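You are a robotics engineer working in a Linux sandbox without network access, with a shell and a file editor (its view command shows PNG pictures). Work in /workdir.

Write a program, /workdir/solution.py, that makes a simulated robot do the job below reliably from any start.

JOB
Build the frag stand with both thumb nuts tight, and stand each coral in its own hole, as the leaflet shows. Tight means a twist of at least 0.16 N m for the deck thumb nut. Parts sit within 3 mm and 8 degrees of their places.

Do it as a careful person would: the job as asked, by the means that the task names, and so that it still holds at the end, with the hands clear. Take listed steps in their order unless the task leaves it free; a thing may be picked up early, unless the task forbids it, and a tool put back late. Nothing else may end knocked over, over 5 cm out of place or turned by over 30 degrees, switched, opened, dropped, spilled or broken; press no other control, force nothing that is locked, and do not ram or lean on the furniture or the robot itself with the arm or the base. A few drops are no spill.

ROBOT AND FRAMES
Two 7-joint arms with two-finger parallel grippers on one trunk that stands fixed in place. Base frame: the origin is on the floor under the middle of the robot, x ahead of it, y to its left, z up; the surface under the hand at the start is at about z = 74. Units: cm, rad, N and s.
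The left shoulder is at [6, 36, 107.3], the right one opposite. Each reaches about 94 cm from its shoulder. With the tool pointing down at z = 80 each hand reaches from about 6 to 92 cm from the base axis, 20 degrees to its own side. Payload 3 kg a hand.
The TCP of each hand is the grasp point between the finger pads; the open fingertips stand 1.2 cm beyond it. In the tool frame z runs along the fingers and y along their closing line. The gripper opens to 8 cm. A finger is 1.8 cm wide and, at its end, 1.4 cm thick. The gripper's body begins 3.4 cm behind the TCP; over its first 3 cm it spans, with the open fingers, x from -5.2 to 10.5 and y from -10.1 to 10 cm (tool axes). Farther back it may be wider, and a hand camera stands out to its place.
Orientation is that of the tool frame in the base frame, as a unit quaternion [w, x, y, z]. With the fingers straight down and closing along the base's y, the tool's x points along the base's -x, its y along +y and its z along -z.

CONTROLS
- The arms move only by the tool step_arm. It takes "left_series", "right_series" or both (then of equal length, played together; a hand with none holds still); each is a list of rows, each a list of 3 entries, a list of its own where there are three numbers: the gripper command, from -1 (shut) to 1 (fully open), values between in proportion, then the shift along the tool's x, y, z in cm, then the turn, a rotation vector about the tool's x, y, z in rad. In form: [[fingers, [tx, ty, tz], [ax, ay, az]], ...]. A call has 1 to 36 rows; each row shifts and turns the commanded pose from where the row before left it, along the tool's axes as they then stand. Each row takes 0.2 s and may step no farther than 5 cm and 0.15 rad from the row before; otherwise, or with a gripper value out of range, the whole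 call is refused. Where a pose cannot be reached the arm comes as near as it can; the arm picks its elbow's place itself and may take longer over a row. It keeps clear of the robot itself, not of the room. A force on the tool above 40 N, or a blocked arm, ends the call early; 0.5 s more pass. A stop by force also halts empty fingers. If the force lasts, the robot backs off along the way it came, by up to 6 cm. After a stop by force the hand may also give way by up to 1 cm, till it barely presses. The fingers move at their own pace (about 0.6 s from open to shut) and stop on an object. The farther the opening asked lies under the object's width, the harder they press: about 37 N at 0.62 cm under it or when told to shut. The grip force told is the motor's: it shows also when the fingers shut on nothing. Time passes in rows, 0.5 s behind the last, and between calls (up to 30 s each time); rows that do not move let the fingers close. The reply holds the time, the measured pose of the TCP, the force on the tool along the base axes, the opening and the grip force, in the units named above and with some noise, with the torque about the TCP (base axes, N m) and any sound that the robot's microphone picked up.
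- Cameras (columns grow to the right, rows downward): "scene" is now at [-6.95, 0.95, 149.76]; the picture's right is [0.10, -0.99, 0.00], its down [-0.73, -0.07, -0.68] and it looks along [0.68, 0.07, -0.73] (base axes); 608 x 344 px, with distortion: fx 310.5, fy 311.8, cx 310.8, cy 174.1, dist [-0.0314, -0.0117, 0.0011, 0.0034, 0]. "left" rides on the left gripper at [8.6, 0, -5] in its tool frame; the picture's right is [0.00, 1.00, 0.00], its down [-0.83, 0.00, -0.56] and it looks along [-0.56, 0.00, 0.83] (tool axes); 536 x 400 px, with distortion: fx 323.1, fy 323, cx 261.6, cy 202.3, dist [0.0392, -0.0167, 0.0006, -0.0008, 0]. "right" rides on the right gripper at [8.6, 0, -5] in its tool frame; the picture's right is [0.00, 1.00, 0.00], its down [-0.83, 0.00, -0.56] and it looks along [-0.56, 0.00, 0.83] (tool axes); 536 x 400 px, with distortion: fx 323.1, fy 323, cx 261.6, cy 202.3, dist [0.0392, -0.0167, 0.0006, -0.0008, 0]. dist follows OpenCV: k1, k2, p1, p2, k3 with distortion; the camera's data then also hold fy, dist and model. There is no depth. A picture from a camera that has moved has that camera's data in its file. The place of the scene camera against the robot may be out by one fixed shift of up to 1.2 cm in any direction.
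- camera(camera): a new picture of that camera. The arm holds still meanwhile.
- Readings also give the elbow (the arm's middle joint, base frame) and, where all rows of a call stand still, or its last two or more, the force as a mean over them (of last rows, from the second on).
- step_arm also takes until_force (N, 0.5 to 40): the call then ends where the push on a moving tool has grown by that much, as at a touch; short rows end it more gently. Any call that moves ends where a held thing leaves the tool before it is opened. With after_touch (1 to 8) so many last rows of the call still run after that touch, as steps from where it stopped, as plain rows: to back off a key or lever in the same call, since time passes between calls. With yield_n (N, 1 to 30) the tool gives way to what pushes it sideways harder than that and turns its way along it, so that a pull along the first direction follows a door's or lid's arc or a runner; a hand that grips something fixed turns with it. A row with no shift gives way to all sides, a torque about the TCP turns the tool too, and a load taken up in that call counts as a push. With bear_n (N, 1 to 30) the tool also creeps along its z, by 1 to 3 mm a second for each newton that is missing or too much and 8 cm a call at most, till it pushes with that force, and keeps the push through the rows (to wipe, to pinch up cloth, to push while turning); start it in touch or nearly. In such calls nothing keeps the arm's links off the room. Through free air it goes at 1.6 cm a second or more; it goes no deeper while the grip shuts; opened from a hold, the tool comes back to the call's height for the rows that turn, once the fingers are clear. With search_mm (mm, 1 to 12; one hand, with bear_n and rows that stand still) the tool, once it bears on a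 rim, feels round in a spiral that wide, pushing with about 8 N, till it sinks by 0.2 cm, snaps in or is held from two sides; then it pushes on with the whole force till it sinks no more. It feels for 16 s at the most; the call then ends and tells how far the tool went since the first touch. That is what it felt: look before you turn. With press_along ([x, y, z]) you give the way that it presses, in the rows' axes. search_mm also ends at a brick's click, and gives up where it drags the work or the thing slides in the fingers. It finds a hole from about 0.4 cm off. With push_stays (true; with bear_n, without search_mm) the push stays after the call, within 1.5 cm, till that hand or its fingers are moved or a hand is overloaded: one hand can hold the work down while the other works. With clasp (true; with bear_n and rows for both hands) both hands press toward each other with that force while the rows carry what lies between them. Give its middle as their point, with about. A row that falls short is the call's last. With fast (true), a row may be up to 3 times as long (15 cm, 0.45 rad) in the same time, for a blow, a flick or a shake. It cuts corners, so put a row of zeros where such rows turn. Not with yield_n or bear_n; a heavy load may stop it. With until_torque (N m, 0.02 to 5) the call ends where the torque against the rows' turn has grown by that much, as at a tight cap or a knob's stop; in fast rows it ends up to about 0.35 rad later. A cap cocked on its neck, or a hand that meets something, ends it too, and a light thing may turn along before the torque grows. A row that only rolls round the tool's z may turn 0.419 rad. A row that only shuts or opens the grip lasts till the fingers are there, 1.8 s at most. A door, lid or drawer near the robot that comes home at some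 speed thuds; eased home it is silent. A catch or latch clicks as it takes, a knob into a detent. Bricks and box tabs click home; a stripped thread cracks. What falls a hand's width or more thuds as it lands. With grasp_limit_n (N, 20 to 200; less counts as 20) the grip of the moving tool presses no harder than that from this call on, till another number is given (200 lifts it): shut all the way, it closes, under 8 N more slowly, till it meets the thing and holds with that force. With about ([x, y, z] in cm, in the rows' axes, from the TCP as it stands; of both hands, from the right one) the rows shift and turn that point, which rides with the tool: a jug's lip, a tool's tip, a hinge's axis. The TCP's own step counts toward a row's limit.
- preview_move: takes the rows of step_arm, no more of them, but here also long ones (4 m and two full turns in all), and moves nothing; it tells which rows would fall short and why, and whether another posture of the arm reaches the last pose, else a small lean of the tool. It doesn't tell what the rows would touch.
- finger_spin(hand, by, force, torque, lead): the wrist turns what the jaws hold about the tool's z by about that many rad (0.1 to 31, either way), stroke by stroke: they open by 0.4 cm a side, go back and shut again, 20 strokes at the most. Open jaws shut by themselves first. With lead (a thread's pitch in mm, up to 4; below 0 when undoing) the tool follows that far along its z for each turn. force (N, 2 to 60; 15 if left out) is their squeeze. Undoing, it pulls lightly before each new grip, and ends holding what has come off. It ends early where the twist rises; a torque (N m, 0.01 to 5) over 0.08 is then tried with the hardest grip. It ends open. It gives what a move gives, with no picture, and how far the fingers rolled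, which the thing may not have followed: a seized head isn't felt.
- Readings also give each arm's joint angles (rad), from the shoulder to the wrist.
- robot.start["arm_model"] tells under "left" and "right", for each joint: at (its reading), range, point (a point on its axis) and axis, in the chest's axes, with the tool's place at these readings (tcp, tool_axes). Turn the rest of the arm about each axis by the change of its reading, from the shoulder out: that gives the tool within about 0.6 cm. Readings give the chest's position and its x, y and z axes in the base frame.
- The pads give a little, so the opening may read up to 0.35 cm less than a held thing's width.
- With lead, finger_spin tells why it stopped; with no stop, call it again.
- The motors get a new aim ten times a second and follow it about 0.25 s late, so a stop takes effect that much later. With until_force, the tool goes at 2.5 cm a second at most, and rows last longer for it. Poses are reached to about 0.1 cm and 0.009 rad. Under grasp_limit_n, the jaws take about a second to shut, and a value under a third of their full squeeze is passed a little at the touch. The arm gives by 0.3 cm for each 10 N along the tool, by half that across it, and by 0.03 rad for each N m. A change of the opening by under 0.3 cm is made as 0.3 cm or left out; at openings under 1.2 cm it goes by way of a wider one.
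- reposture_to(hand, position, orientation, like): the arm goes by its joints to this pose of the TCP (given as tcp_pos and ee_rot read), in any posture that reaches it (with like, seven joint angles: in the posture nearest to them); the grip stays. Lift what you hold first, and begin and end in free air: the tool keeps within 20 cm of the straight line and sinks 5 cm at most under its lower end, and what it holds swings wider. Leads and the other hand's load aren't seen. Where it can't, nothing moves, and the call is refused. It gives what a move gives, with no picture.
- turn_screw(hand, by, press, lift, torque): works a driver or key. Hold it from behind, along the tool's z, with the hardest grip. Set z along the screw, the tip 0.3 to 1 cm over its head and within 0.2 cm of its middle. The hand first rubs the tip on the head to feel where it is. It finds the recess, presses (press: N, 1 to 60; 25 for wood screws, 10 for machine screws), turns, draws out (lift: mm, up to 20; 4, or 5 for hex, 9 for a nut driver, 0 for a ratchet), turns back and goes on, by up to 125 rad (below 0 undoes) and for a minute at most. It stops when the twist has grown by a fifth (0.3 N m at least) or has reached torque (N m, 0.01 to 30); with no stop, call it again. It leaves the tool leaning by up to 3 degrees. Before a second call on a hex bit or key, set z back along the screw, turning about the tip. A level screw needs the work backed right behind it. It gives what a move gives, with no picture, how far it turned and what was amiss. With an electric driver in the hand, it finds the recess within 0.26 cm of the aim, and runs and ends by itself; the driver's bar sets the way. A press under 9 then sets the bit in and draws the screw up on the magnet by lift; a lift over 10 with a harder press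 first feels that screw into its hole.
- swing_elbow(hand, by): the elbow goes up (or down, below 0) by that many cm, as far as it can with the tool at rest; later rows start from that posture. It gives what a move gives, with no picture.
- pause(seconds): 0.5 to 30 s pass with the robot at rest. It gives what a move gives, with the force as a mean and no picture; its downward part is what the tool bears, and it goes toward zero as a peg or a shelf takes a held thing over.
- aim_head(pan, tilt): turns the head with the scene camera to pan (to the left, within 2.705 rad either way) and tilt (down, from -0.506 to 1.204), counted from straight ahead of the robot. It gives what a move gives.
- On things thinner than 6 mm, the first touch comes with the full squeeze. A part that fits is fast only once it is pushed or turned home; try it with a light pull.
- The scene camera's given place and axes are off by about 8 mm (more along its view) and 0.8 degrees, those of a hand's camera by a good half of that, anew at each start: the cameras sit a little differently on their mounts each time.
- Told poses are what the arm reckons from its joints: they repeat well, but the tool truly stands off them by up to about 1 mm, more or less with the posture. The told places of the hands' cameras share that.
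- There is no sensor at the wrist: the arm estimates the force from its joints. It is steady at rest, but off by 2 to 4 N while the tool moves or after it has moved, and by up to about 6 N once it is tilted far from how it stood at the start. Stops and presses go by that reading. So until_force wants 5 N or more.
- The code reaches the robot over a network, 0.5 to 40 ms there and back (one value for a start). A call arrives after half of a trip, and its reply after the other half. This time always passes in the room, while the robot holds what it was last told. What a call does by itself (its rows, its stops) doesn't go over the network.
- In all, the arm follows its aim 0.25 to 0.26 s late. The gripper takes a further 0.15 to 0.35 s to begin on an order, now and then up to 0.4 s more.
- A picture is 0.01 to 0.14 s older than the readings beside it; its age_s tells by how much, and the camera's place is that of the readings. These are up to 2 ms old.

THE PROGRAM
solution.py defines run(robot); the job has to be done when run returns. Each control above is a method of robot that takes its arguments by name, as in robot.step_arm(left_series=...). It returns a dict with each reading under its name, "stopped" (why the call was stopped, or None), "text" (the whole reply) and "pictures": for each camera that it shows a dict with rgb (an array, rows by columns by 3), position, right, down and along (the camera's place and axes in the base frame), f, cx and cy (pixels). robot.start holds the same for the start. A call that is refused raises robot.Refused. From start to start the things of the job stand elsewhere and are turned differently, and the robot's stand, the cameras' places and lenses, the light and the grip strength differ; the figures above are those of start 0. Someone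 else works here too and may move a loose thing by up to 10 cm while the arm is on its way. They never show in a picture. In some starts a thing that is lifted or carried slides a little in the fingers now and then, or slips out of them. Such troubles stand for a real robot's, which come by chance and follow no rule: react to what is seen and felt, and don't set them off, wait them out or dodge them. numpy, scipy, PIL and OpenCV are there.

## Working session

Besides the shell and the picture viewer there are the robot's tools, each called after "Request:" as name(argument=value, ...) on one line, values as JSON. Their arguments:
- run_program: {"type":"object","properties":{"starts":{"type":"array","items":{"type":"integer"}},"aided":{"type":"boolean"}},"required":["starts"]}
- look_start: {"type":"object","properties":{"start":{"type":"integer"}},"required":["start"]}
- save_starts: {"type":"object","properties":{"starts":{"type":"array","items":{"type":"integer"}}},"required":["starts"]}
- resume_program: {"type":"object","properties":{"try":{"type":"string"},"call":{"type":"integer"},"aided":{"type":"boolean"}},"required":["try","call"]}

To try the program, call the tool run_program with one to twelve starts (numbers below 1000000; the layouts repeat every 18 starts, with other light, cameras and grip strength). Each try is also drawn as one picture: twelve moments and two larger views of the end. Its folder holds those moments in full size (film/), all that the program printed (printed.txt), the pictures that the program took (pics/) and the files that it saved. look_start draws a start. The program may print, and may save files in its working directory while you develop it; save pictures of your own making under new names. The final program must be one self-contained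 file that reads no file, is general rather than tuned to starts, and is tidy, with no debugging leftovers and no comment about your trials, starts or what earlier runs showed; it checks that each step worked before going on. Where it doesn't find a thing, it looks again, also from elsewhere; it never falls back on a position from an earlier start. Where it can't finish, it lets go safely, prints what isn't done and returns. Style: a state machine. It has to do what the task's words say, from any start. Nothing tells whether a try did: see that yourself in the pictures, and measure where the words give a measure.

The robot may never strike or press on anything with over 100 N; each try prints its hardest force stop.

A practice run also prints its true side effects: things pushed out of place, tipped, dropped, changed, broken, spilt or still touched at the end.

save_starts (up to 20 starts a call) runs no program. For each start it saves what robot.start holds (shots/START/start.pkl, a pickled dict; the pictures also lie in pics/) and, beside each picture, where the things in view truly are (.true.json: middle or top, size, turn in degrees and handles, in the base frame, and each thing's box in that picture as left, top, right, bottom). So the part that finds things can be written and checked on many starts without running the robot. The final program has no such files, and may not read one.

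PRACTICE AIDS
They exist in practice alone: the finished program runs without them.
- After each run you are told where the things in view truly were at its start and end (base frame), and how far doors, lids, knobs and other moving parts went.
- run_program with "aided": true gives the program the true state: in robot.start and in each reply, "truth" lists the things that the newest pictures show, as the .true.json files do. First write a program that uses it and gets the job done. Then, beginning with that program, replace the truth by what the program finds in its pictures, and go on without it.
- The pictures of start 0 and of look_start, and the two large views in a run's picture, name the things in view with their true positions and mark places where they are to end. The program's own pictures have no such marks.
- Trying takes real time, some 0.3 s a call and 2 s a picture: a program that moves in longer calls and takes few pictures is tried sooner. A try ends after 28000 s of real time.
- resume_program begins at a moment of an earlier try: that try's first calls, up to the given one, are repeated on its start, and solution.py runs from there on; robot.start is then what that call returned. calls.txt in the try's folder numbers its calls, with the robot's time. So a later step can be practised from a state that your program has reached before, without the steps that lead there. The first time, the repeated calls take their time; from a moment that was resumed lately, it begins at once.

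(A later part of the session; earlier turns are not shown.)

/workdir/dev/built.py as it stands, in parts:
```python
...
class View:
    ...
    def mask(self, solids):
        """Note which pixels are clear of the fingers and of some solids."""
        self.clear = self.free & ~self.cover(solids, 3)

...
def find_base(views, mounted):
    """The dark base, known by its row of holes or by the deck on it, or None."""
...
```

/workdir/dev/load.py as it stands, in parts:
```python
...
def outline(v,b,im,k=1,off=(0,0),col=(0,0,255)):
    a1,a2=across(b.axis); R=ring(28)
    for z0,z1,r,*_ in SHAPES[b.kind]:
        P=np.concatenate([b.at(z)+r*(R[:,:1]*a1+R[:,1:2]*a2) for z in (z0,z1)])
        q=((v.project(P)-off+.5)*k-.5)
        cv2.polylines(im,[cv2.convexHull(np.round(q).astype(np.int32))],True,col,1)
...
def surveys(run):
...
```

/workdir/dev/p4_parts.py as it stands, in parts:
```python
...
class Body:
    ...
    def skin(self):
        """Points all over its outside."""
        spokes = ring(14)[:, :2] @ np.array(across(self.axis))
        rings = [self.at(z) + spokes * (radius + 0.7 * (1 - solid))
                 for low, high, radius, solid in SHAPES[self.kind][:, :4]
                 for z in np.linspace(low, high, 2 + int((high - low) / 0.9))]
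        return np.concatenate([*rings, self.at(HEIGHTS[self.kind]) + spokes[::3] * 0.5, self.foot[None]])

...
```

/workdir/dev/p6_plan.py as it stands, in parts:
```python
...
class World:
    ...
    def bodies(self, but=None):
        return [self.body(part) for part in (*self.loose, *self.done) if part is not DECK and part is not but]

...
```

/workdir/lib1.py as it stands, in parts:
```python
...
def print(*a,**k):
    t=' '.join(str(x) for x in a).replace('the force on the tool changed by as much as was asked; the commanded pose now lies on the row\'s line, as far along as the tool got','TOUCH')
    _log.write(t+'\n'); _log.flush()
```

```bash
cd /workdir && cat dev/p7_job.py
```

```text
# ---------------------------------------------------------------- finding everything

def both_sides(*poses):
    return [(pose_at(x, y, z, yaw, pitch), pose_at(x, -y, z, -yaw, pitch)) for x, y, z, yaw, pitch in poses]


# Each tour is a list of poses for the left and the right hand; later tours look from elsewhere.
TOURS = (
    both_sides((44, 40, 108, 0, -0.3), (42, 17, 103, -0.4, -0.2), (56, 22, 102, -1.2, -0.1),
               (73, 22, 104, -1.0, -0.2), (70, 46, 112, 0.25, -0.25), (56, 30, 103, 1.1, -0.1))
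    + [(pose_at(66, 4, 106, 0, -0.35), pose_at(52, -48, 108, -0.5, -0.3)),
       (pose_at(52, 48, 108, 0.5, -0.3), pose_at(50, -2, 106, 0, -0.35))],
    both_sides((36, 46, 100, 0, -0.2), (36, 20, 98, -0.7, -0.3), (50, 20, 98, -1.5, 0.0), (66, 21, 104, -1.5, -0.3),
               (76, 34, 106, -0.5, -0.5), (64, 48, 100, 1.3, -0.2), (48, 48, 100, 1.5, -0.2)),
    both_sides((40, 30, 118, 0, -0.5), (50, 24, 116, -0.5, -0.7), (66, 36, 116, 0, -0.7), (56, 50, 116, 0.9, -0.6)))
PARKED = dict(zip(HANDS, both_sides((38, 50, 108, 0, 0))[0]))


def is_home(views, part, world):
    """Whether the pictures show a coral or a spacer standing in its place."""
    body = world.home(part).body(part)
    views = nearest_views(views, body.middle, 5)
    if part.kind == "spacer":
        return fit_outline(views, body, body_outline, 0.05 * freedoms_of(body), 300)[1] > 0.16
    world.single_out(views, part)
    seen, score = refine(views, body, world.scenery)
    return score > 0.55 and np.linalg.norm(seen.foot - body.foot) < 0.45


def find_world(views, scenery, done, ghosts):
    """The world as the pictures show it; `ghosts` are bodies that a close look did not bear out."""
    world = World(scenery, {}, {part for part in done if part.kind not in CORALS})
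    if scenery.mounted:
        world.done |= set(PARTS[:PARTS.index(DECK) + 1])
    due = CORALS if scenery.mounted else ("spacer",)
    expected = replace(world, done=world.done | done)
    world.done |= {part for part in world.waiting() if part.kind in due and is_home(views, part, expected)}
    for colour in (*HUES, "black"):
        parts = [part for part in world.waiting() if part.colour == colour]
        others = [body for body in world.bodies() + ghosts if colour in (body.colour, "black")]
        found = find_bodies(views, colour, [part.kind for part in parts], scenery, others) if parts else []
        for kind in {part.kind for part in parts}:
            bodies = [body for body in found if body.kind == kind]
            orders = itertools.permutations(part for part in parts if part.kind == kind)
            world.loose.update(min((list(zip(order, bodies)) for order in orders), key=lambda pairs: sum(
                body.gap(scenery.base.at(part.u, part.v)) for part, body in pairs)))
    for part, body in list(world.loose.items()):
        if part.kind in due and body.tilt == 0 and np.linalg.norm(body.foot - world.home(part).body(part).foot) < 0.45:
            world.done.add(part)
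            del world.loose[part]
    return world


# ---------------------------------------------------------------- the job

MOST_TROUBLES, MOST_PLANS = 30, 80
TIGHT, PITCH = 0.25, 0.1
FREE_TURN, STROKE = 5.3 * math.tau, 5.2


class Job:
    """The state machine: each state is a method that does one step and returns the next state."""

    def __init__(self, robot):
        self.robot = robot
        self.arms = [Arm(robot, hand) for hand in HANDS]
        self.world = self.errand = None
        self.surveyed = self.held = False
        self.shunned, self.settled, self.ghosts = collections.defaultdict(list), set(), []
        self.turned, self.plans, self.sightings = collections.Counter(), 0, 0

    def run(self):
        state, troubles = self.survey, 0
        while state and troubles < MOST_TROUBLES + 3:
            try:
                state = state()
            except (Trouble, self.robot.Refused) as trouble:
                print(f"{state.__name__}: {trouble}")
                troubles += 1
                state = self.recover if troubles < MOST_TROUBLES else self.finish
        missing = ", ".join(map(str, self.world.waiting() if self.world else PARTS))
        print(f"Not done: {missing}." if missing else "The stand is built and every coral stands in its hole.")

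    # ------------------------------------------------------------ moving and looking

    def other(self, arm):
        return self.arms[1 - self.arms.index(arm)]

    def load(self, arm):
        """The boxes, in the tool frame, of what a hand holds."""
        return self.errand.grip.boxes(self.errand.part) if self.held and self.errand.arm is arm else []

    def travel(self, arm, goal, opening=None):
        """Go by a free way to a pose; an arm that has got twisted is set right first."""
        opening, load, other = arm.opening if opening is None else opening, self.load(arm), self.other(arm)
        room = self.world.room(extra=[hand_points(other.pose, other.width, self.load(other))])
        width = arm.width if load else max(opening, arm.width)
        way = room.way(arm, goal, width, load)
        arm.parked = False
        if not load and abs(arm.joints[2]) > 1.0 or not arm.can_follow(way):
            arm.move(*room.way(arm, PARKED[arm.hand], width, load))
            arm.untwist()
            way = room.way(arm, goal, width, load)
            if not arm.can_follow(way):
                raise Trouble(f"the {arm.hand} arm cannot follow its way")
        arm.move(*way, opening=opening)

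    def park(self, arm):
        if not arm.parked:
            self.travel(arm, PARKED[arm.hand])
            arm.parked = True

    def tour(self, poses):
        """Pictures from both hands along a tour."""
        for arm in self.arms if self.world else ():
            self.park(arm)
            arm.untwist()
        for arm in self.arms:
            arm.opening, arm.parked = 8.0, False
        views = []
        for pair in poses:
            move_together(self.arms, [[pose] for pose in pair])
            views += [arm.look(self.world.scenery.solids() if self.world else []) for arm in self.arms]
        return views

    def rack_views(self):
        """Close pictures of the racks, which sharpen the cameras' calibration."""
        views, room = [], self.world.room()
        for rack, yaw in itertools.product(self.world.scenery.racks, (-0.9, 0.9)):
            arm, pose = self.arms[int(rack.y < 0)], pose_at(rack.x, rack.y, 87.0, yaw).moved(-1.5 * heading(yaw))
            if room.reaches(arm, [pose])[0] and room.clearance([pose], 8.0)[0] > 2:
                self.park(self.other(arm))
                self.travel(arm, pose)
                views.append(self.look(arm))
        return views

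    def look(self, arm):
        """A picture from a hand, with the small parts and the hand's load masked."""
        things = [body.skin() for body in self.world.bodies()]
        for box in self.load(arm):
            part, grip = self.errand.part, self.errand.grip
            things.append(arm.pose.carry(box_corners(*box)) if part is DECK else grip.body(part, arm.pose).skin())
        view = arm.look(self.world.scenery.solids() + things)
        view.mask(things)
        return view

    def follow(self, plate, view, pivot):
        """Bring the place of the stand, a rack or the loose deck up to date from a picture."""
        scenery = self.world.scenery
        outline = {scenery.base: stand_outline if scenery.mounted else base_outline, scenery.deck: deck_outline}
        seen, share = track_plate(view, plate, outline.get(plate, rack_outline), pivot)
        if share < 0.28:
            raise Trouble("a plate is not where it was")
        plate.follow(seen)
        if scenery.mounted:
            scenery.deck.follow(mounted_deck(scenery.base))

    def sight_part(self):
        """Look at the errand's part once more and aim the grip at it; tells whether the plan still holds."""
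        errand, world, part = self.errand, self.world, self.errand.part
        errand.views.append(self.look(errand.arm))
        closing = errand.pick.pose.axes[:, 1]
        if part is DECK:
            self.follow(world.scenery.deck, errand.views[-1], errand.pick.pose.place)
            body, closing = world.body(DECK), world.scenery.deck.crosswise(closing)
        else:
            world.single_out(errand.views, part)
            fits = [refine(errand.views, errand.body, world.scenery)]
            if fits[0][1] < (0.9 if part.kind == "nut" else 0.8):
                fits.append(locate(errand.views, part.kind, part.colour, fits[0][0].heart, world.scenery))
            body, score = fits[-1] if fits[-1][1] > fits[0][1] + 0.04 else fits[0]
            if score < 0.55:
                self.ghosts += [errand.body] if score < 0.3 else []
                raise Trouble(f"the {part} is not where it was")
            world.loose[part] = body
        shift = np.linalg.norm(body.spine() - errand.body.spine(), axis=1).max()
        errand.body, errand.pick.pose = body, errand.grip.pose(body, closing)
        return shift < 0.7

    def sight_load(self, views):
        """See how the part sits in the hand by now."""
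        errand, pose = self.errand, self.errand.arm.pose
        body, share = sight_held(views, errand.grip.body(errand.part, pose), pose.place, pose.axes)
        if share < 0.2:
            raise Trouble(f"the {errand.part} cannot be made out in the hand")
        errand.grip = errand.grip.as_seen(body, pose)

    def holds_well(self):
        return abs(self.errand.arm.width - self.errand.grip.width) < 0.35

    def check_hold(self):
        if not self.holds_well():
            raise Trouble(f"the {self.errand.arm.hand} hand does not hold the {self.errand.part} as it should")

    def height(self):
        """How far the held part is above its seat."""
        return self.errand.arm.pose.carry(self.errand.grip.foot)[2] - self.errand.seat.level

    # ------------------------------------------------------------ states: finding and taking

    def survey(self):
        """Look over the whole table; look again from elsewhere as long as something is missing."""
        views, known, self.surveyed = [], self.world, False
        for poses in TOURS:
            views += self.tour(poses)
            scenery = find_scenery(views, known and known.scenery)
            if scenery and not self.world:
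                self.world = World(scenery, {}, set())
                views += self.rack_views()
                scenery = find_scenery(views)
            if scenery:
                for view in views:
                    view.balance(scenery.solids(), view.gain)
                self.world = find_world(views, scenery, known.done if known else set(), self.ghosts)
                self.surveyed = True
                if all(map(self.world.knows, PARTS)):
                    break
                self.ghosts = []
        if not self.surveyed:
            print("survey: the base or the deck cannot be found")
            return self.finish
        self.settled = {part for part in self.settled if part in known.loose and part in self.world.loose
                        and np.linalg.norm(known.loose[part].middle - self.world.loose[part].middle) < 0.7}
        return self.choose

    def choose(self):
        """Plan the next errand; when none is left, look everything over once more."""
        self.errand, waiting = None, self.world.waiting()
        self.plans += 1
        if waiting and self.world.knows(waiting[0]) and self.plans < MOST_PLANS:
            self.errand = self.world.next_errand(self.arms, self.shunned, self.settled)
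        if self.errand:
            self.surveyed = False
            return self.approach
        if waiting and self.surveyed:
            print(f"choose: the {waiting[0]} cannot be found or got at")
        return self.finish if self.surveyed else self.survey

    def approach(self):
        """Go over the part and look at it closely; at one that lies, from its sides as well."""
        errand, arm, room = self.errand, self.errand.arm, self.world.room()
        self.sightings += 1
        if self.sightings % 4 == 0:
            raise Trouble(f"the {errand.part} looks different each time")
        self.park(self.other(arm))
        hover = errand.pick.pose.raised(HOVER)
        for side in () if errand.body.plumb else (5.0, -5.0):
            pose = hover.moved(side * unit(hover.axes[:, 1] * [1, 1, 0])).raised(2.0)
            if room.reaches(arm, [pose])[0] and room.clearance([pose], errand.pick.opening)[0] > 1.5:
                self.travel(arm, pose, errand.pick.opening)
                errand.views.append(self.look(arm))
        self.travel(arm, hover, errand.pick.opening)
        return self.take if self.sight_part() else self.choose

    def take(self):
        """Come down round the part and shut the fingers."""
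        errand, arm, world = self.errand, self.errand.arm, self.world
        if not arm.feel(errand.pick.pose.raised(2.2), 10.0, 1.0):
            raise Trouble(f"the {arm.hand} hand met something over the {errand.part}")
        if not self.sight_part():
            arm.move(arm.aim.raised(HOVER - 2.2))
            return self.choose
        arm.move(errand.pick.pose.raised(1.5))
        arm.trim(errand.pick.pose.raised(1.5))
        arm.feel(arm.aim.raised(-1.5), 8.0, 0.4)
        if np.linalg.norm(arm.pose.place - errand.pick.pose.place) > 0.3:
            raise Trouble(f"the {arm.hand} hand met something beside the {errand.part}")
        arm.trim(errand.pick.pose, 0.09)
        errand.grip, self.sightings = errand.grip.as_taken(errand.body, arm.pose), 0
        arm.grip(0.0)
        self.check_hold()
        world.loose.pop(errand.part, None)
        home = world.home(errand.part)
        if errand.part.kind == "nut" and errand.body.tilt == 0 and errand.body.gap(home.body(errand.part).foot) < 0.6:
            errand.seat = home
            return self.run_down
        return self.lift

    def lift(self):
        """Draw the part out from under any edge, and up."""
        errand, arm = self.errand, self.errand.arm
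        way_out, self.held = self.world.way_out(errand.body), True
        if errand.part is DECK:
            self.world.scenery.deck = None
        if way_out.any():
            arm.feel(arm.aim.moved(way_out + UP * 0.2), 10.0, 0.4)
        arm.rise(HOVER)
        self.check_hold()
        return self.pass_on if errand.meeting else self.carry

    def pass_on(self):
        """Present the part to the other hand, which takes it by its upper end."""
        errand, giver = self.errand, self.errand.arm
        taker, part = self.other(giver), errand.part
        first, second, grip = errand.meeting
        self.travel(giver, first)
        self.check_hold()
        self.travel(taker, second.backed(2 * HOVER), grip.width + SLACK)
        taker.move(second.backed(HOVER), step=2.5)
        self.sight_load([self.look(giver), self.look(taker)])
        body = errand.grip.body(part, giver.pose)
        pose = grip.pose(body, second.axes[:, 1])
        if taker.feel(pose.backed(1.5), 8.0, 1.0):
            taker.trim(pose.backed(1.5))
            taker.feel(pose, 8.0, 0.4)
            taker.trim(pose, 0.09)
            grip = grip.as_taken(body, taker.pose)
            taker.grip(0.0)
        if abs(taker.width - grip.width) > 0.35:
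            taker.grip(grip.width + SLACK)
            taker.move(second.backed(2 * HOVER), step=2.0)
            raise Trouble(f"the {taker.hand} hand did not get the {part}")
        self.errand = Errand(part, body, taker, grip, None, None, 0.0)
        giver.grip(errand.grip.width + 1.0)
        giver.move(giver.aim.backed(HOVER), step=2.0)
        self.park(giver)
        return self.stow

    # ------------------------------------------------------------ states: setting down

    def stow(self):
        """Choose a spare place for the held part."""
        errand, world = self.errand, self.world
        seats = itertools.chain(world.good_seats(self.arms, errand.part), world.spare_seats(errand.part)[:30])
        errand.seat = next((seat for seat in seats if world.puts(errand.arm, errand.part, errand.grip, seat)), None)
        return self.carry if errand.seat and self.holds_well() else self.shed

    def carry(self):
        """Take the part over its seat."""
        errand, arm = self.errand, self.errand.arm
        puts = self.world.puts(arm, errand.part, errand.grip, errand.seat)
        if not puts:
            raise Trouble(f"there is no room to set down the {errand.part}")
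        errand.put = min(puts, key=lambda put: put.cost + 0.08 * abs(arm.chain.roll_of(put.pose) - arm.roll))
        errand.tries = 0
        self.travel(arm, errand.put.pose.raised(errand.seat.depth + 5.0))
        self.check_hold()
        return self.line_up

    def line_up(self):
        """Look at the seat and the held part, and bring the part just over the seat."""
        errand, arm, seat, part = self.errand, self.errand.arm, self.errand.seat, self.errand.part
        screwed = part.kind == "nut" and seat.final
        for height in (0.6,) if errand.tries else (2.2, 0.6):
            view, closing = self.look(arm), errand.put.pose.axes[:, 1]
            self.sight_load([view])
            if seat.plate and seat.plate is not self.world.scenery.rest:
                self.follow(seat.plate, view, seat.body(part).foot)
            if screwed and abs(errand.grip.lean) > 5:
                raise Trouble("the nut has turned in the fingers")
            grip = replace(errand.grip, axis=-UP) if screwed else errand.grip
            errand.put.pose = grip.pose(seat.body(part), seat.plate.crosswise(closing) if part is DECK else closing)
            goal = errand.put.pose.raised(seat.depth + height)
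            if not arm.feel(goal, 10.0, 0.8):
                raise Trouble(f"the way down with the {part} was cut short: {arm.stopped}")
            self.check_hold()
        arm.trim(goal, 0.06)
        errand.tries += 1
        return self.start_nut if screwed else self.set_down

    def set_down(self):
        """Lower the part until it bears; on a rim, feel round for the way in."""
        arm, depth = self.errand.arm, self.errand.seat.depth
        arm.lower(depth + 1.3, lambda: self.height() < depth + 0.2)
        self.check_hold()
        if self.height() > max(0.6, depth - 0.4):
            arm.bear(6, search_mm=4)
            self.check_hold()
        if 0.6 < self.height() < depth - 0.4:
            arm.bear(8, yield_n=3)
            self.check_hold()
        return self.let_go if self.height() < 0.6 else self.back_off

    def back_off(self):
        """The part has not gone in: lift it and try again."""
        errand, arm = self.errand, self.errand.arm
        arm.feel(arm.aim.raised(errand.seat.depth - self.height() + 2.2), 12.0, 0.5)
        self.check_hold()
        if errand.tries >= 3:
            raise Trouble(f"the {errand.part} does not go into its place")
        return self.line_up

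    def let_go(self):
        """Open the fingers, rise, and see that the part stands where it should."""
        errand, arm, world = self.errand, self.errand.arm, self.world
        part, seat = errand.part, errand.seat
        if self.held:
            arm.grip(errand.put.opening)
            self.held = False
        if seat.final:
            world.done.add(part)
        elif part is not DECK:
            world.loose[part] = seat.body(part)
        if part is DECK:
            world.scenery.deck = mounted_deck(seat.plate) if seat.final else replace(seat.plate, top=DECK_REST_TOP)
        self.settled = self.settled | {part} if seat.axis[2] == 1 else self.settled - {part}
        arm.rise(HOVER)
        if seat.final:
            view = self.look(arm)
            self.follow(seat.plate, view, seat.body(part).foot)
            if part.kind in CORALS and not is_home([view], part, world):
                world.done.remove(part)
                raise Trouble(f"the {part} does not seem to stand in its hole")
        return self.choose

    # ------------------------------------------------------------ states: the nuts

    def start_nut(self):
        """Touch the stud with the nut, at and round the aim, until it sinks onto the thread."""
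        arm, start, touches = self.errand.arm, self.errand.arm.aim, []
        offsets = [np.zeros(3), *(0.2 * ring(5)), *(0.38 * ring(7))]
        while offsets and len(touches) < 16:
            offset = offsets.pop(0)
            if touches:
                arm.move(arm.aim.raised(start.place[2] - arm.aim.place[2]), start.moved(offset), step=0.5)
                arm.trim(start.moved(offset))
            arm.lower(1.7, lambda: self.height() < 0.6)
            self.check_hold()
            touches.append((self.height(), *offset))
            if self.height() < max(0.12, max(touches)[0] - 0.2):
                self.held, self.turned[self.errand.part] = False, 0.0
                return self.run_down
            if min(touches)[0] < self.height() - 0.2 and min(touches)[1:] != tuple(offset):
                offsets.insert(0, np.array(min(touches)[1:]))
        return self.back_off

    def run_down(self):
        """Turn the nut in long strokes for as long as it is sure to run free."""
        arm, nut = self.errand.arm, self.errand.part
        sweep = [Pose(arm.pose.place, turn(UP * angle) @ arm.pose.axes) for angle in np.arange(0, math.tau, 0.2)]
        stroke = STROKE if self.world.room(site=arm.pose.place - UP * 2).clearance(sweep, 3.2).min() > 0.4 else 1.2
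        stops = 0
        while self.turned[nut] < FREE_TURN - 0.5 and stops < 2:
            roll = arm.roll
            arm.grip(0.0)
            self.check_hold()
            angle = max(0.05, min(stroke, arm.chain.roll_left(roll) - 0.25, FREE_TURN - self.turned[nut]))
            free = arm.screw(angle, PITCH / math.tau)
            self.turned[nut] += angle if free else abs(arm.roll - roll)
            stops = 0 if free else stops + 1
            arm.grip(3.2)
            back = stroke if self.turned[nut] < FREE_TURN - 0.5 else stroke / 2
            arm.screw(-min(back, STROKE + 0.25 - arm.chain.roll_left(arm.roll)), 0.0)
        return self.tighten

    def tighten(self):
        """Spin the nut on until the twist rises, and test that it bears that twist."""
        arm, nut, proofs = self.errand.arm, self.errand.part, 0
        for _ in range(8):
            arm.move(arm.aim.raised(max(0.0, NUT_TIGHT + 1.6 - arm.pose.place[2])))
            reply = self.robot.finger_spin(hand=arm.hand, by=8.0, force=22.0, lead=10 * PITCH, torque=TIGHT)
            arm.settle(reply, exact=False)
            arm.opening = arm.width
            self.turned[nut] += abs(reply["fingers rolled"])
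            if self.turned[nut] > FREE_TURN - math.tau:
                proofs += ("twist" in arm.stopped) + self.bears_twist()
            if proofs >= 2:
                return self.let_go
        raise Trouble("a nut does not come tight")

    def bears_twist(self):
        """Turn the nut on by a few degrees with the hardest grip; tells whether it stood firm."""
        arm, idle, twists = self.errand.arm, [], []
        arm.screw(-max(0.2, 1.3 - arm.chain.roll_left(arm.roll)), 0.0)
        for _ in range(5):
            arm.screw(0.03, 0.0)
            idle.append(arm.twist)
        arm.grip(0.0)
        self.check_hold()
        while len(twists) < 4 or len(twists) < 8 and np.mean(twists[-3:]) < 0.2:
            arm.screw(0.03, 0.0)
            twists.append(arm.twist - np.mean(idle[1:]))
        arm.grip(3.6)
        return bool(np.mean(twists[-3:]) >= 0.2)

    # ------------------------------------------------------------ states: when something went wrong

    def recover(self):
        """Get the hand clear, and see what it still holds."""
        errand, reply = self.errand, self.robot.pause(seconds=1.0)
        for arm in self.arms:
            arm.settle(reply)
        if not errand:
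            return self.survey
        arm = errand.arm
        self.shunned[errand.part].append((arm.hand, errand.grip.lean))
        self.held = self.held and arm.width > 0.5
        if not self.held and arm.opening < 0.5:
            arm.grip(max(arm.width + 0.9, 3.0))
        arm.feel(arm.aim.raised(np.clip(90 - arm.pose.place[2], 0.0, HOVER)), 12.0, 0.5)
        if not self.held:
            self.errand = None
            return self.survey
        self.park(self.other(arm))
        return self.stow if self.holds_well() and errand.seat and errand.seat.final else self.shed

    def shed(self):
        """Lay the held part down on an open place of the table, however it sits in the hand."""
        errand, arm = self.errand, self.errand.arm
        errand.seat = None
        pose = self.world.open_pose(arm, errand.part, errand.grip)
        if pose:
            self.travel(arm, pose)
        self.lay_down()
        return self.survey

    def lay_down(self):
        arm = self.errand.arm
        arm.lower(arm.pose.place[2] - TABLE, lambda: False)
        arm.grip(min(8.0, max(arm.width + 1.0, 3.6)))
        self.held, self.errand = False, None
        arm.rise(HOVER)

    def finish(self):
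        """Lay down anything held, and take the hands clear."""
        if self.held:
            self.lay_down()
        for arm in self.arms if self.world else ():
            self.park(arm)
        return None


def run(robot):
    Job(robot).run()
```

```bash
cd /workdir && cat dev/debug.py; cat dev/load.py; cat tmp/lg.sh; cat tmp/pc.sh; cat tmp/sub.py
```

```text
# ---------------------------------------------------------------- DEV LOGGING (not part of the solution)
import pickle as _pk, time as _time, copy as _copy, sys as _sys, traceback as _tb
np.set_printoptions(precision=2, suppress=True, linewidth=200)
_log = open('log.txt', 'w'); _dump = open('views.pkl', 'wb'); _D = dict(t=0.0, truth=None, job=None, state='', calls=0, pics=0)
def _L(*a):
    _log.write('%6.1f c%d ' % (_D['t'], _D['calls']) + ' '.join(str(x) for x in a).replace('np.float64', '') + '\n'); _log.flush()
class _Proxy:
    def __init__(s, r):
        s._r = r; s.Refused = r.Refused; s.start = dict(r.start)
        if 'arm_model' not in s.start:
            rep = r.pause(seconds=.5); s.start.update(rep); s.start.update(_MODEL)
    def __getattr__(s, name):
        f = getattr(s._r, name)
        def call(**kw):
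            _D['calls'] += 1
            rep = f(**kw); _D['t'] = rep.get('time_s', _D['t'])
            if name == 'preview_move':
                _D['calls'] -= 0
                if 'every row is in reach' not in rep['text']: _L('   PREVIEW', rep['text'][:300].replace('\n', ' '))
                return rep
            if name == 'camera':
                _D['truth'] = rep.get('truth'); return rep
            if name == 'finger_spin' and 'fingers rolled' not in rep:
                _L('   KEYS', list(rep)); rep['fingers rolled'] = float(rep['text'].split('fingers rolled:')[1].split()[0])
            hs = [h for h in HANDS if h + '_series' in kw or kw.get('hand') == h]
            extra = [l for l in rep['text'].split('\n') if l and not l.startswith(('left', 'right', 'chest', 'head', 'time', 'stopped', 'truth'))]
            opts = {k: v for k, v in kw.items() if not k.endswith('series') and k not in ('press_along', 'hand')}
            st = (rep['stopped'] or '').replace("the force on the tool changed by as much as was asked; the commanded pose now lies on the row's line, as far along as the tool got", 'TOUCH')
            _L('   .', name[:4], *[f"{h[0]} n{len(kw.get(h + '_series', []))} p{rep[h + '_tcp_pos']} f{rep[h + '_force']} tz{rep[h + '_ft_torque'][2]} w{rep[h + '_width']} q7 {rep[h + '_joint angles'][6]} q3 {rep[h + '_joint angles'][2]:.1f}" for h in hs], opts or '', st[:150], str(extra)[:200] if extra else '')
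            e = _D['job'] and _D['job'].errand
            if _D['truth'] and e and _D['state'] == 'tighten' and name == 'finger_spin':
                _D['calls'] += 1; _D['truth'] = s._r.camera(camera=e.arm.hand).get('truth'); t = _true('deck thumb nut', e.arm.pose.place); b = _true('frag stand base')
                _L('   nut', t and (t['centre'], t['yaw'], t['tilt']), 'base', b and (b['centre'], b['yaw']), rep.get('fingers rolled'), st[:40])
            return rep
        return call
def _name(p): return {'spacer': 'deck spacer', 'nut': 'deck thumb nut', 'deck': 'upper deck'}.get(p.kind, f'{p.colour} {p.kind} coral')
def _true(name, near=None):
    T = [t for t in (_D['truth'] or []) if t['name'] == name]
    return min(T, key=lambda t: 0 if near is None else np.linalg.norm(near - t['centre'])) if T else None
def _cmp(body, part):
    t = _true(_name(part), body.middle)
    return f"err {body.middle - t['centre']} tilt {math.degrees(body.tilt):.0f}/{t['tilt']} yaw {t['yaw']}" if t else 'no truth'
_look0 = Arm.look
def _look(s, solids):
    v = _look0(s, solids); j = _D['job']; e = j.errand
    rec = dict(state=_D['state'], call=_D['calls'], t=_D['t'], hand=v.hand, tcp=v.tcp, tool=v.tool, width=v.opening, mount=v.mount.copy(), gain=v.gain, truth=_D['truth'],
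               png=cv2.imencode('.png', v.raw)[1], cam=dict(position=v.told_place, right=v.told_axes[:, 0], down=v.told_axes[:, 1], along=v.told_axes[:, 2], f=v.lens[0, 0], fy=v.lens[1, 1], cx=v.lens[0, 2], cy=v.lens[1, 2], dist=v.dist),
               held=j.held, part=e and PARTS.index(e.part), arm=e and e.arm.hand, grip=e and (e.grip.foot, e.grip.axis, e.grip.width), body=e and (e.body.foot, e.body.axis), world=_plain(j.world),
               arms=[(a.pose.place, a.pose.axes, a.width) for a in j.arms])
    _pk.dump(rec, _dump); _dump.flush(); _L('   pic', _D['pics'], v.hand); _D['pics'] += 1
    return v
Arm.look = _look
def _plain(w):
    if not w: return None
    P = lambda p: p and (p.x, p.y, p.yaw, p.top); sc = w.scenery
    return dict(base=P(sc.base), deck=P(sc.deck), racks=[P(r) for r in sc.racks], leaflet=P(sc.leaflet), rest=P(sc.rest), loose={PARTS.index(p): (b.foot, b.axis) for p, b in w.loose.items()}, done=[PARTS.index(p) for p in w.done])
_track0 = track_plate
def track_plate(*a):
    r = _track0(*a); _D['share'] = round(float(r[1]), 2); return r
_held0 = sight_held
def sight_held(*a):
    r = _held0(*a); _D['hshare'] = round(float(r[1]), 2); return r
_refine0 = refine
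def refine(*a, **k):
    r = _refine0(*a, **k); _D['score'] = round(float(r[1]), 2); return r
def _wrap(name, after=None, state=True):
    f = getattr(Job, name)
    def g(s, *a, **k):
        _D['job'] = s; c0 = _time.process_time()
        if state: _D['state'] = name; _L('==', name, s.errand.part if s.errand else '')
        try: r = f(s, *a, **k)
        except Exception as x:
            if state: _L('!! TROUBLE', name, x, 'score', _D.get('score'), 'share', _D.get('share'), 'hshare', _D.get('hshare'))
            if not isinstance(x, (Trouble, s.robot.Refused)): _L(_tb.format_exc())
            raise
        if after: after(s, r, *a)
        if state and _time.process_time() - c0 > 4: _L('   cpu %.0f' % (_time.process_time() - c0))
        return r
    g.__name__ = name; setattr(Job, name, g)
def _a_choose(s, r):
    e = s.errand
    if e: _L('   plan', e.part, e.arm.hand, 'lean', e.grip.lean, 'cost %.1f' % e.cost, 'open', e.pick.opening, 'at', e.body.foot, 'tilt %.0f' % math.degrees(e.body.tilt), 'MEET' if e.meeting else 'home' if e.seat.final else ('RACK' if e.seat.plate else 'TABLE', e.seat.body(e.part).foot))
def _a_survey(s, r):
    if s.world: _L('   world', s.world.scenery, 'done', len(s.world.done), 'mounts', [a.mount * [1, 1, 1, 100, 100, 100] for a in s.arms], '\n', [(str(p)[:12], b.foot, round(b.tilt, 1)) for p, b in s.world.loose.items()])
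def _a_sight(s, r): _L('   sight', 'ok' if r else 'SHIFTED', 'score', _D.get('score'), _cmp(s.errand.body, s.errand.part) if s.errand.part is not DECK else '')
def _a_follow(s, r, plate, *a):
    t = _true('frag stand base' if plate is s.world.scenery.base else 'upper deck' if plate is s.world.scenery.deck else 'coral holder', plate.at(0, 0))
    _L('   follow', np.array([plate.x, plate.y, math.degrees(plate.yaw)]), 'share', _D['share'], t and (np.array([plate.x, plate.y]) - t['centre'][:2], t['yaw']))
_load0 = Job.sight_load
def _load(s, views):
    e = s.errand; g = e.grip; P = e.arm.pose; r = _load0(s, views); b = e.grip.body(e.part, P); t = _true(_name(e.part), b.middle)
    _L('   load share', _D['hshare'], 'moved', e.grip.foot - g.foot, (e.grip.axis - g.axis)[:2], *(('toolerr', (b.middle - t['centre']) @ P.axes, 'tilt %.0f/%s' % (math.degrees(b.tilt), t['tilt'])) if t else ()))
    return r
Job.sight_load = _load
def _a_down(s, r): _L('   height %.2f' % s.height(), '->', r.__name__)
def _a_letgo(s, r):
    e = s.errand; _L('   placed', 'score', _D.get('score'), _cmp(e.seat.body(e.part), e.part) if e.seat and e.part is not DECK else '')
def _a_carry(s, r): _L('   put cost %.1f' % s.errand.put.cost, 'open', s.errand.put.opening)
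for _n in ('approach', 'take', 'lift', 'pass_on', 'stow', 'line_up', 'back_off', 'run_down', 'tighten', 'recover', 'shed', 'finish'): _wrap(_n)
_wrap('choose', _a_choose); _wrap('survey', _a_survey); _wrap('set_down', _a_down); _wrap('start_nut', _a_down); _wrap('let_go', _a_letgo); _wrap('carry', _a_carry)
_wrap('bears_twist', lambda s, r: _L('   bears', r, 'turns %.2f' % (s.turned[s.errand.part] / math.tau)), False); _wrap('sight_part', _a_sight, False); _wrap('follow', _a_follow, False)
def run(robot):
    Job(_Proxy(robot)).run()
import sys,glob,pickle,types,time,numpy as np,cv2
np.set_printoptions(precision=2,suppress=True,linewidth=170)
src=''.join(open(f).read() for f in sorted(glob.glob('/workdir/dev/p[0-9]*.py')))
open('/workdir/dev/built.py','w').write(src)
sys.path.insert(0,'/workdir/dev')
import built as S
from built import *
def q2R(q): return Rotation.from_quat([q[1],q[2],q[3],q[0]]).as_matrix()
FILES={int(f.split('start')[1].split('/')[0]):f for f in sorted(glob.glob('/workdir/runs/01[16]_*/data.pkl'))}
STARTS=[s for s in FILES if s>=54]+[48,49,50,51,53]
def survey(s,tags=('s',)):
    d=pickle.load(open(FILES[s],'rb'))
    mounts={h:np.zeros(6) for h in HANDS}; views=[]; truth={}
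    for x in d:
        for t in x['truth']:
            k=t['name']
            if k in('deck spacer','deck thumb nut'):
                L=truth.setdefault(k,[])
                if not any(np.linalg.norm(np.subtract(o['centre'],t['centre']))<1 for o in L): L.append(t)
            else: truth[k]=t
        h=x['cam']
        if h=='scene' or (tags and x['tag'] not in tags): continue
        r=x['readings']
        v=View(x['pic'],h,mounts[h],np.array(r[h+'_tcp_pos']),q2R(r[h+'_ee_rot']),r[h+'_width']); v.tag=x['tag']
        v.correct(18); v.balance([],np.ones(3,np.float32)/255); views.append(v)
    return views,truth
def bgr(rgb): return np.clip(rgb[...,::-1]*255,0,255).astype(np.uint8).copy()
def sheet(ims,cols,out='/workdir/tmp/a.png',scale=1):
    H=max(i.shape[0] for i in ims); W=max(i.shape[1] for i in ims)
    ims=[cv2.copyMakeBorder(i if i.ndim==3 else cv2.cvtColor(i,8),0,H-i.shape[0],0,W-i.shape[1],0) for i in ims]
    while len(ims)%cols: ims.append(np.zeros_like(ims[0]))
    im=np.vstack([np.hstack(ims[i:i+cols]) for i in range(0,len(ims),cols)])
    if scale!=1: im=cv2.resize(im,None,fx=scale,fy=scale,interpolation=cv2.INTER_AREA if scale<1 else cv2.INTER_CUBIC)
    cv2.imwrite(out,im)
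def scene_of(s,tags=('s',)):
    views,truth=survey(s,tags)
    import os; c=f'/workdir/tmp/scene{s}.pkl'
    if os.path.exists(c):
        sc,m=pickle.load(open(c,'rb'))
        for v in views: v.mount[:]=m[v.hand]; v.correct()
    else:
        sv=[v for v in views if v.tag=='s']
        deck,racks=find_white_plates(sv,True); sc=Scenery(find_base(sv),deck,racks,None); sc.leaflet=find_leaflet(sv,sc.solids())
        pickle.dump((sc,{v.hand:v.mount for v in views}),open(c,'wb'))
    for v in views: v.correct(); v.balance(sc.solids(),v.gain)
    return views,truth,sc
KINDS={'red':['dome'],'orange':['polyp'],'yellow':['branch','dome'],'green':['branch','polyp'],'teal':['dome'],'blue':['branch','nut','nut'],'purple':['branch','polyp'],'pink':['branch'],'black':['spacer','spacer']}
def true_of(truth,colour,kind):
    return truth['deck spacer'] if kind=='spacer' else truth['deck thumb nut'] if kind=='nut' else [truth[f'{colour} {kind} coral']]
def outline(v,b,im,k=1,off=(0,0),col=(0,0,255)):
    a1,a2=across(b.axis); R=ring(28)
    for z0,z1,r,*_ in SHAPES[b.kind]:
        P=np.concatenate([b.at(z)+r*(R[:,:1]*a1+R[:,1:2]*a2) for z in (z0,z1)])
        q=((v.project(P)-off+.5)*k-.5)
        cv2.polylines(im,[cv2.convexHull(np.round(q).astype(np.int32))],True,col,1)
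def crop(v,p,bodies=(),cm=4.5,size=200):
    r=int(cm*323/np.linalg.norm(v.place-p)); c=v.project(p).round().astype(int)
    im=cv2.copyMakeBorder(bgr(v.rgb),900,900,900,900,0)[c[1]+900-r:c[1]+900+r,c[0]+900-r:c[0]+900+r]
    if im.size==0: return np.zeros((size,size,3),np.uint8)
    im=cv2.resize(im,(size,size),interpolation=cv2.INTER_CUBIC)
    for b in bodies: outline(v,b,im,size/(2*r),c-r)
    return im
def records(run):
    d=glob.glob(f'/workdir/runs/{run}')[0]; out=[]
    with open(d+'/views.pkl','rb') as f:
        while True:
            try: out.append(pickle.load(f))
            except EOFError: return out
def view_of(r,mount=None):
    pic=dict(r['cam'],rgb=cv2.imdecode(r['png'],1))
    v=View(pic,r['hand'],r['mount'].copy() if mount is None else mount,r['tcp'],r['tool'],r['width']); v.gain=r['gain']; return v
def world_from(r):
    w=r['world']; P=lambda p:p and Plate(*p)
    sc=Scenery(P(w['base']),P(w['deck']),[P(k) for k in w['racks']],P(w['leaflet']),P(w['rest']))
    return World(sc,{PARTS[k]:Body(PARTS[k].kind,PARTS[k].colour,*b) for k,b in w['loose'].items()},{PARTS[k] for k in w['done']})
def full_view(r):
    v=view_of(r); w=world_from(r); things=[b.skin() for b in w.bodies()]
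    if r['held'] and r['arm']==r['hand']:
        p=PARTS[r['part']]; g=Grip(*r['grip']); P=Pose(r['tcp'],r['tool'])
        things.append(P.carry(box_corners(*g.boxes(p)[0])) if p is DECK else g.body(p,P).skin())
    v.clear=v.free&~v.cover(things,4); return v,w
def tru(r,name,near=None):
    T=[t for t in (r['truth'] or []) if t['name']==name]
    return min(T,key=lambda t:0 if near is None else np.linalg.norm(near-t['centre'])) if T else None
import itertools
def surveys(run):
    R=records(run); out=[]
    for k,G in itertools.groupby(enumerate(R),lambda x:x[1]['state']):
        G=list(G)
        if k=='survey':
            G=G[:20 if G[0][0]==0 else 16]; nxt=R[min(G[-1][0]+1,len(R)-1)]
            mounts={h:next((r['mount'] for r in R[::-1] if r['hand']==h)).copy() for h in HANDS}
            truth={}
            for _,r in G:
                for t in r['truth'] or []:
                    L=truth.setdefault(t['name'],[])
                    if not any(np.linalg.norm(np.subtract(o['centre'],t['centre']))<1 for o in L): L.append(t)
            out.append((G[0][0],[view_of(r,mounts[r['hand']]) for _,r in G],world_from(G[0][1]) if G[0][1]['world'] else None,truth))
    return out
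#!/bin/bash
# lg.sh run [width]: the short log
grep -v '   \. \| pic \|== \|follow\|^ \[\|world\|cpu\|put cost' /workdir/runs/$1/log.txt | cut -c1-${2:-150}
#!/bin/bash
# pc.sh run call... : show the pictures of these calls
r=$1; shift; n=""; for c in "$@"; do k=${c%m}; n="$n $(grep " c$k  *pic" /workdir/runs/$r/log.txt | awk '{print $4}')${c#$k}"; done; python3 /workdir/tmp/show.py $r $n
def sub(f,a,b,n=1):
    f='/workdir/dev/'+f
    s=open(f).read(); assert s.count(a)==n,(f,a,s.count(a)); open(f,'w').write(s.replace(a,b))
```

```bash
cd /workdir && cat > tmp/t50.py <<'E'
import sys; sys.path.insert(0,'/workdir/dev')
from load import *
for run in sys.argv[1:]:
  for k,views,w,truth in surveys(run):
    if not w: continue
    t=truth.get('frag stand base'); t=t and t[0]
    print(run,k,len(views),'done',len(w.done),'mounted',w.scenery.mounted,'known',w.scenery.base,'true',t and (t['centre'],t['yaw']))
    f0=S.fit_plate
    def fp(views,plate,outline,*a,**k):
        r=f0(views,plate,outline,*a,**k); print('    fit',outline.__name__,len(views),np.array([plate.x,plate.y,plate.yaw]),'->',np.array([r[0].x,r[0].y,r[0].yaw]),round(r[1],2)); return r
    S.fit_plate=fp
    print('  ->',S.find_base(views,w.scenery.mounted))
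    for v in views: v.mask([b.skin() for b in w.bodies()])
    print('  masked ->',S.find_base(views,w.scenery.mounted))
    S.fit_plate=f0
E
python3 tmp/t50.py 029_start75 029_start86 029_start87 029_start89
```

```text
029_start75 100 16 done 16 mounted True known Plate(x=np.float64(60.19644839602469), y=np.float64(2.8673471741274383), yaw=np.float64(-1.554703614598271), top=77.0) true ([60.2, 2.9, 78.3], -89.0)
    fit stand_outline 8 [57.2   3.2  -1.57] -> [57.19  2.9  -1.56] 0.07
    fit stand_outline 8 [57.19  2.9  -1.56] -> [57.2   2.89 -1.56] 0.07
  -> None
    fit stand_outline 8 [57.2   3.2  -1.57] -> [60.23  2.95 -1.57] 0.51
    fit stand_outline 8 [60.23  2.95 -1.57] -> [60.3   2.92 -1.56] 0.65
  masked -> Plate(x=np.float64(60.2952322540838), y=np.float64(2.91880927742486), yaw=np.float64(-1.5571724916134453), top=77.0)
029_start86 24 16 done 0 mounted False known Plate(x=np.float64(63.025554592887254), y=np.float64(-0.6638574304993136), yaw=np.float64(-1.5036871636529319), top=77.0) true ([63.0, -0.7, 78.3], -86.0)
    fit base_outline 8 [62.8  -0.8  -1.52] -> [63.02 -0.67 -1.5 ] 0.62
    fit base_outline 8 [63.02 -0.67 -1.5 ] -> [63.02 -0.66 -1.5 ] 0.62
    fit stand_outline 8 [62.8  -0.4  -1.47] -> [63.04 -0.65 -1.5 ] 0.3
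    fit stand_outline 8 [63.04 -0.65 -1.5 ] -> [63.04 -0.65 -1.5 ] 0.3
  -> Plate(x=np.float64(63.02047651107917), y=np.float64(-0.6591941459580509), yaw=np.float64(-1.503599145607932), top=77.0)
    fit base_outline 8 [62.8  -0.8  -1.52] -> [63.02 -0.67 -1.5 ] 0.62
    fit base_outline 8 [63.02 -0.67 -1.5 ] -> [63.02 -0.66 -1.5 ] 0.62
    fit stand_outline 8 [62.8  -0.4  -1.47] -> [63.04 -0.65 -1.5 ] 0.3
    fit stand_outline 8 [63.04 -0.65 -1.5 ] -> [63.04 -0.65 -1.5 ] 0.3
  masked -> Plate(x=np.float64(63.01968180481417), y=np.float64(-0.6607775523769688), yaw=np.float64(-1.5037576903080496), top=77.0)
029_start86 43 16 done 0 mounted False known Plate(x=np.float64(63.02047651107917), y=np.float64(-0.6591941459580509), yaw=np.float64(-1.503599145607932), top=77.0) true ([63.0, -0.7, 78.3], -86.0)
    fit base_outline 8 [63.2  -0.8  -1.52] -> [63.05 -0.68 -1.5 ] 0.62
    fit base_outline 8 [63.05 -0.68 -1.5 ] -> [63.05 -0.67 -1.5 ] 0.62
    fit stand_outline 8 [62.8  -0.4  -1.47] -> [63.06 -0.66 -1.5 ] 0.29
    fit stand_outline 8 [63.06 -0.66 -1.5 ] -> [63.06 -0.66 -1.5 ] 0.29
  -> Plate(x=np.float64(63.04683931644831), y=np.float64(-0.6741509405693679), yaw=np.float64(-1.5031848591901715), top=77.0)
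    fit base_outline 8 [63.2  -0.8  -1.52] -> [63.05 -0.68 -1.5 ] 0.62
    fit base_outline 8 [63.05 -0.68 -1.5 ] -> [63.04 -0.68 -1.5 ] 0.62
    fit stand_outline 8 [62.8  -0.4  -1.47] -> [63.06 -0.66 -1.5 ] 0.3
    fit stand_outline 8 [63.06 -0.66 -1.5 ] -> [63.06 -0.67 -1.5 ] 0.3
  masked -> Plate(x=np.float64(63.04499726578271), y=np.float64(-0.6758199956108122), yaw=np.float64(-1.5034456579867848), top=77.0)
029_start86 83 16 done 2 mounted False known Plate(x=np.float64(63.00498131761775), y=np.float64(-0.5430485691772494), yaw=np.float64(-1.4997641858524333), top=77.0) true ([63.1, -0.6, 78.3], -86.0)
    fit base_outline 8 [63.2  -0.8  -1.52] -> [63.04 -0.61 -1.5 ] 0.6
    fit base_outline 8 [63.04 -0.61 -1.5 ] -> [63.04 -0.6  -1.5 ] 0.6
    fit stand_outline 8 [62.8  -0.4  -1.47] -> [63.06 -0.59 -1.5 ] 0.29
    fit stand_outline 8 [63.06 -0.59 -1.5 ] -> [63.06 -0.6  -1.5 ] 0.29
  -> Plate(x=np.float64(63.04469195628408), y=np.float64(-0.6045429927295272), yaw=np.float64(-1.5026894098549417), top=77.0)
    fit base_outline 8 [63.2  -0.8  -1.52] -> [63.05 -0.61 -1.5 ] 0.61
    fit base_outline 8 [63.05 -0.61 -1.5 ] -> [63.04 -0.6  -1.5 ] 0.61
    fit stand_outline 8 [62.8  -0.4  -1.47] -> [63.06 -0.59 -1.5 ] 0.32
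    fit stand_outline 8 [63.06 -0.59 -1.5 ] -> [63.06 -0.6  -1.5 ] 0.33
  masked -> Plate(x=np.float64(63.04252647509098), y=np.float64(-0.6047714948770486), yaw=np.float64(-1.5027127490301522), top=77.0)
029_start86 169 16 done 16 mounted True known Plate(x=np.float64(62.25806378047925), y=np.float64(0.3532003858013424), yaw=np.float64(-1.514923897947307), top=77.0) true ([62.3, 0.3, 78.3], -87.0)
    fit stand_outline 8 [59.2   0.4  -1.52] -> [59.23  0.12 -1.52] 0.07
    fit stand_outline 8 [59.23  0.12 -1.52] -> [59.23  0.11 -1.52] 0.07
  -> None
    fit stand_outline 8 [59.2   0.4  -1.52] -> [59.25  0.1  -1.52] 0.08
    fit stand_outline 8 [59.25  0.1  -1.52] -> [59.26  0.09 -1.52] 0.08
  masked -> None
029_start87 89 16 done 9 mounted True known Plate(x=np.float64(65.94338958489098), y=np.float64(-9.685632770704835), yaw=np.float64(-1.6129868456867746), top=77.0) true ([66.0, -9.7, 78.3], -93.0)
    fit stand_outline 7 [66.   -9.6  -1.62] -> [66.   -9.69 -1.61] 0.5
    fit stand_outline 7 [66.   -9.69 -1.61] -> [66.   -9.69 -1.61] 0.51
  -> Plate(x=np.float64(65.99606126179465), y=np.float64(-9.689750203219596), yaw=np.float64(-1.613873382949172), top=77.0)
    fit stand_outline 7 [66.   -9.6  -1.62] -> [66.   -9.69 -1.61] 0.66
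    fit stand_outline 7 [66.   -9.69 -1.61] -> [66.   -9.69 -1.61] 0.66
  masked -> Plate(x=np.float64(65.99791116331363), y=np.float64(-9.688808394612314), yaw=np.float64(-1.6142675513797755), top=77.0)
029_start87 140 16 done 16 mounted True known Plate(x=np.float64(65.93188015293086), y=np.float64(-9.70050642434218), yaw=np.float64(-1.6108233183376626), top=77.0) true ([66.0, -9.7, 78.3], -92.0)
    fit stand_outline 7 [66.   -9.6  -1.62] -> [65.91 -9.66 -1.61] 0.32
    fit stand_outline 7 [65.91 -9.66 -1.61] -> [65.9  -9.66 -1.61] 0.32
  -> Plate(x=np.float64(65.90242553314279), y=np.float64(-9.657513839789939), yaw=np.float64(-1.6118328982117662), top=77.0)
    fit stand_outline 7 [66.   -9.6  -1.62] -> [65.91 -9.67 -1.61] 0.66
    fit stand_outline 7 [65.91 -9.67 -1.61] -> [65.91 -9.67 -1.61] 0.66
  masked -> Plate(x=np.float64(65.91139576471298), y=np.float64(-9.668160248746812), yaw=np.float64(-1.6118220789055235), top=77.0)
029_start89 120 16 done 16 mounted True known Plate(x=np.float64(61.52691973922), y=np.float64(3.164971733118028), yaw=np.float64(-1.411782405130507), top=77.0) true ([61.6, 3.2, 78.3], -81.0)
    fit stand_outline 8 [61.6   3.2  -1.41] -> [61.59  3.11 -1.41] 0.31
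    fit stand_outline 8 [61.59  3.11 -1.41] -> [61.59  3.1  -1.41] 0.31
  -> Plate(x=np.float64(61.589497101761104), y=np.float64(3.1028582647039773), yaw=np.float64(-1.4108972942413918), top=77.0)
    fit stand_outline 8 [61.6   3.2  -1.41] -> [61.59  3.1  -1.41] 0.62
    fit stand_outline 8 [61.59  3.1  -1.41] -> [61.59  3.09 -1.41] 0.62
  masked -> Plate(x=np.float64(61.589021120637796), y=np.float64(3.094499728674493), yaw=np.float64(-1.4106330001567127), top=77.0)
```

```bash
cd /workdir && grep -n ' c\(8[0-9]\|9[0-9]\|10[0-3]\) ' runs/029_start86/log.txt | cut -c1-260; sed -n 90,100p runs/029_start86/calls.txt | cut -c1-400
```

```text
84: 104.4 c80    pic 35 right
85: 107.7 c81    . step l n10 p[66.09, 4.1, 106.06] f[1.6, -0.9, -0.8] tz-0.06 w7.98 q7 0.541 q3 0.4 r n10 p[52.08, -48.0, 107.97] f[1.5, -0.6, -0.4] tz-0.12 w8.0 q7 0.208 q3 -0.3   
86: 107.7 c82    pic 36 left
87: 107.7 c83    pic 37 right
88: 111.3 c84    . step l n11 p[52.13, 47.8, 108.01] f[-0.1, 0.0, 0.5] tz0.04 w7.98 q7 0.197 q3 0.0 r n11 p[49.97, -2.19, 106.01] f[0.5, 0.2, 0.8] tz-0.18 w8.0 q7 0.562 q3 0.2   
89: 111.3 c85    pic 38 left
90: 111.3 c86    pic 39 right
91: 111.3 c86    world Scenery(base=Plate(x=(63.02047651107917), y=(-0.6591941459580509), yaw=(-1.503599145607932), top=77.0), deck=Plate(x=(50.75675621182033), y=(-0.05902042323094129), yaw=(1.5345799892816174), top=76.6), racks=[Plate(x=(68.68938280555938), 
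93: 111.3 c86    cpu 22
94: 111.3 c86 == choose 
95: 111.3 c86    plan pink branch coral left lean 130 cost 0.6 open 2.68 at [77.37 17.65 76.54] tilt 117 MEET
96: 111.3 c86 == approach pink branch coral
97: 136.5 c88    . step r n11 p[38.17, -49.93, 108.07] f[0.9, -1.6, 0.7] tz-0.16 w8.0 q7 -0.211 q3 -0.3   
98: 139.2 c90    . step l n10 p[72.61, 17.72, 85.71] f[-1.6, -0.1, 0.5] tz0.25 w2.65 q7 1.696 q3 0.2   
99: 139.2 c91    pic 40 left
100: 140.9 c93    . step l n2 p[77.45, 17.72, 83.83] f[-1.5, -2.4, -0.8] tz-0.01 w2.65 q7 1.705 q3 0.1   
101: 140.9 c94    pic 41 left
102: 140.9 c94    sight ok score 0.82 err [-0.02  0.08 -0.32] tilt 117/107 yaw 164.0
103: 140.9 c94 == take pink branch coral
104: 143.4 c95    . step l n5 p[77.5, 17.67, 79.87] f[-0.8, -0.7, -0.7] tz0.21 w2.65 q7 1.674 q3 0.1 {'until_force': 10.0}  
105: 143.4 c96    pic 42 left
106: 143.4 c96    sight ok score 0.81 err [-0.02  0.06 -0.26] tilt 117/107 yaw 164.0
107: 144.4 c97    . step l n1 p[77.34, 17.69, 79.57] f[0.9, 0.7, -2.2] tz0.13 w2.65 q7 1.663 q3 0.1   
108: 144.4 c97 !! TROUBLE take the left arm did not get there: out of reach score 0.81 share None hshare None
109: 144.4 c97 == recover pink branch coral
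110: 145.9 c98    . paus {'seconds': 1.0}  
111: 149.3 c99    . step l n14 p[77.31, 17.6, 86.62] f[0.3, 0.6, 0.2] tz0.04 w2.65 q7 1.686 q3 0.2 {'until_force': 12.0}  
112: 149.3 c99 == survey 
113: 152.7 c101    . step l n13 p[37.82, 49.75, 107.91] f[-0.1, 0.8, -0.2] tz0.1 w2.65 q7 -0.365 q3 -0.1   
114: 154.8 c102    . repo r n0 p[38.06, -49.98, 108.05] f[1.5, -1.1, 1.4] tz-0.04 w8.0 q7 -0.408 q3 -0.0 {'position': [38.074375, -49.966875, 108.033125], 'orientation': [-0.0004374992774681285, 0.00043749927746812854, 0.9999995722670656, 0.0006874986910445899
115: 156.0 c103    . step l n3 p[44.17, 40.07, 108.08] f[0.5, 0.4, 0.4] tz-0.02 w8.0 q7 -0.113 q3 0.1 r n3 p[44.01, -39.98, 108.02] f[0.2, -0.5, 0.0] tz-0.08 w8.0 q7 -0.136 q3 0.2   
90 139.2 s step_arm
91 139.2 s camera
92 139.2 s preview_move
93 140.9 s step_arm
94 140.9 s camera
95 143.4 s step_arm
96 143.4 s camera
97 144.4 s step_arm
98 145.9 s pause
99 149.3 s step_arm
100 149.3 s preview_move
```

```bash
cd /workdir && cat > solution.py <<'E'
import numpy as np
from scipy.spatial.transform import Rotation
def run(robot):
    r=robot.pause(seconds=0.5)
    print(r['text'][:900])
    w,x,y,z=r['left_ee_rot']; R=Rotation.from_quat([x,y,z,w]).as_matrix(); print(R)
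    d=(np.array([0,0,-1.0])@R).tolist()
    print(robot.preview_move(left_series=[[2.68/4-1,d,[0,0,0]]]*6)['text'])
    for i in range(6):
        r=robot.step_arm(left_series=[[2.68/4-1,d,[0,0,0]]],until_force=10)
        print(r['left_tcp_pos'],r['left_joint angles'],r['left_force'],r['stopped'], [l for l in r['text'].split('\n') if l and not l.startswith(('left','right','chest','head','time','truth'))])
E
```

```text
(no output)
```

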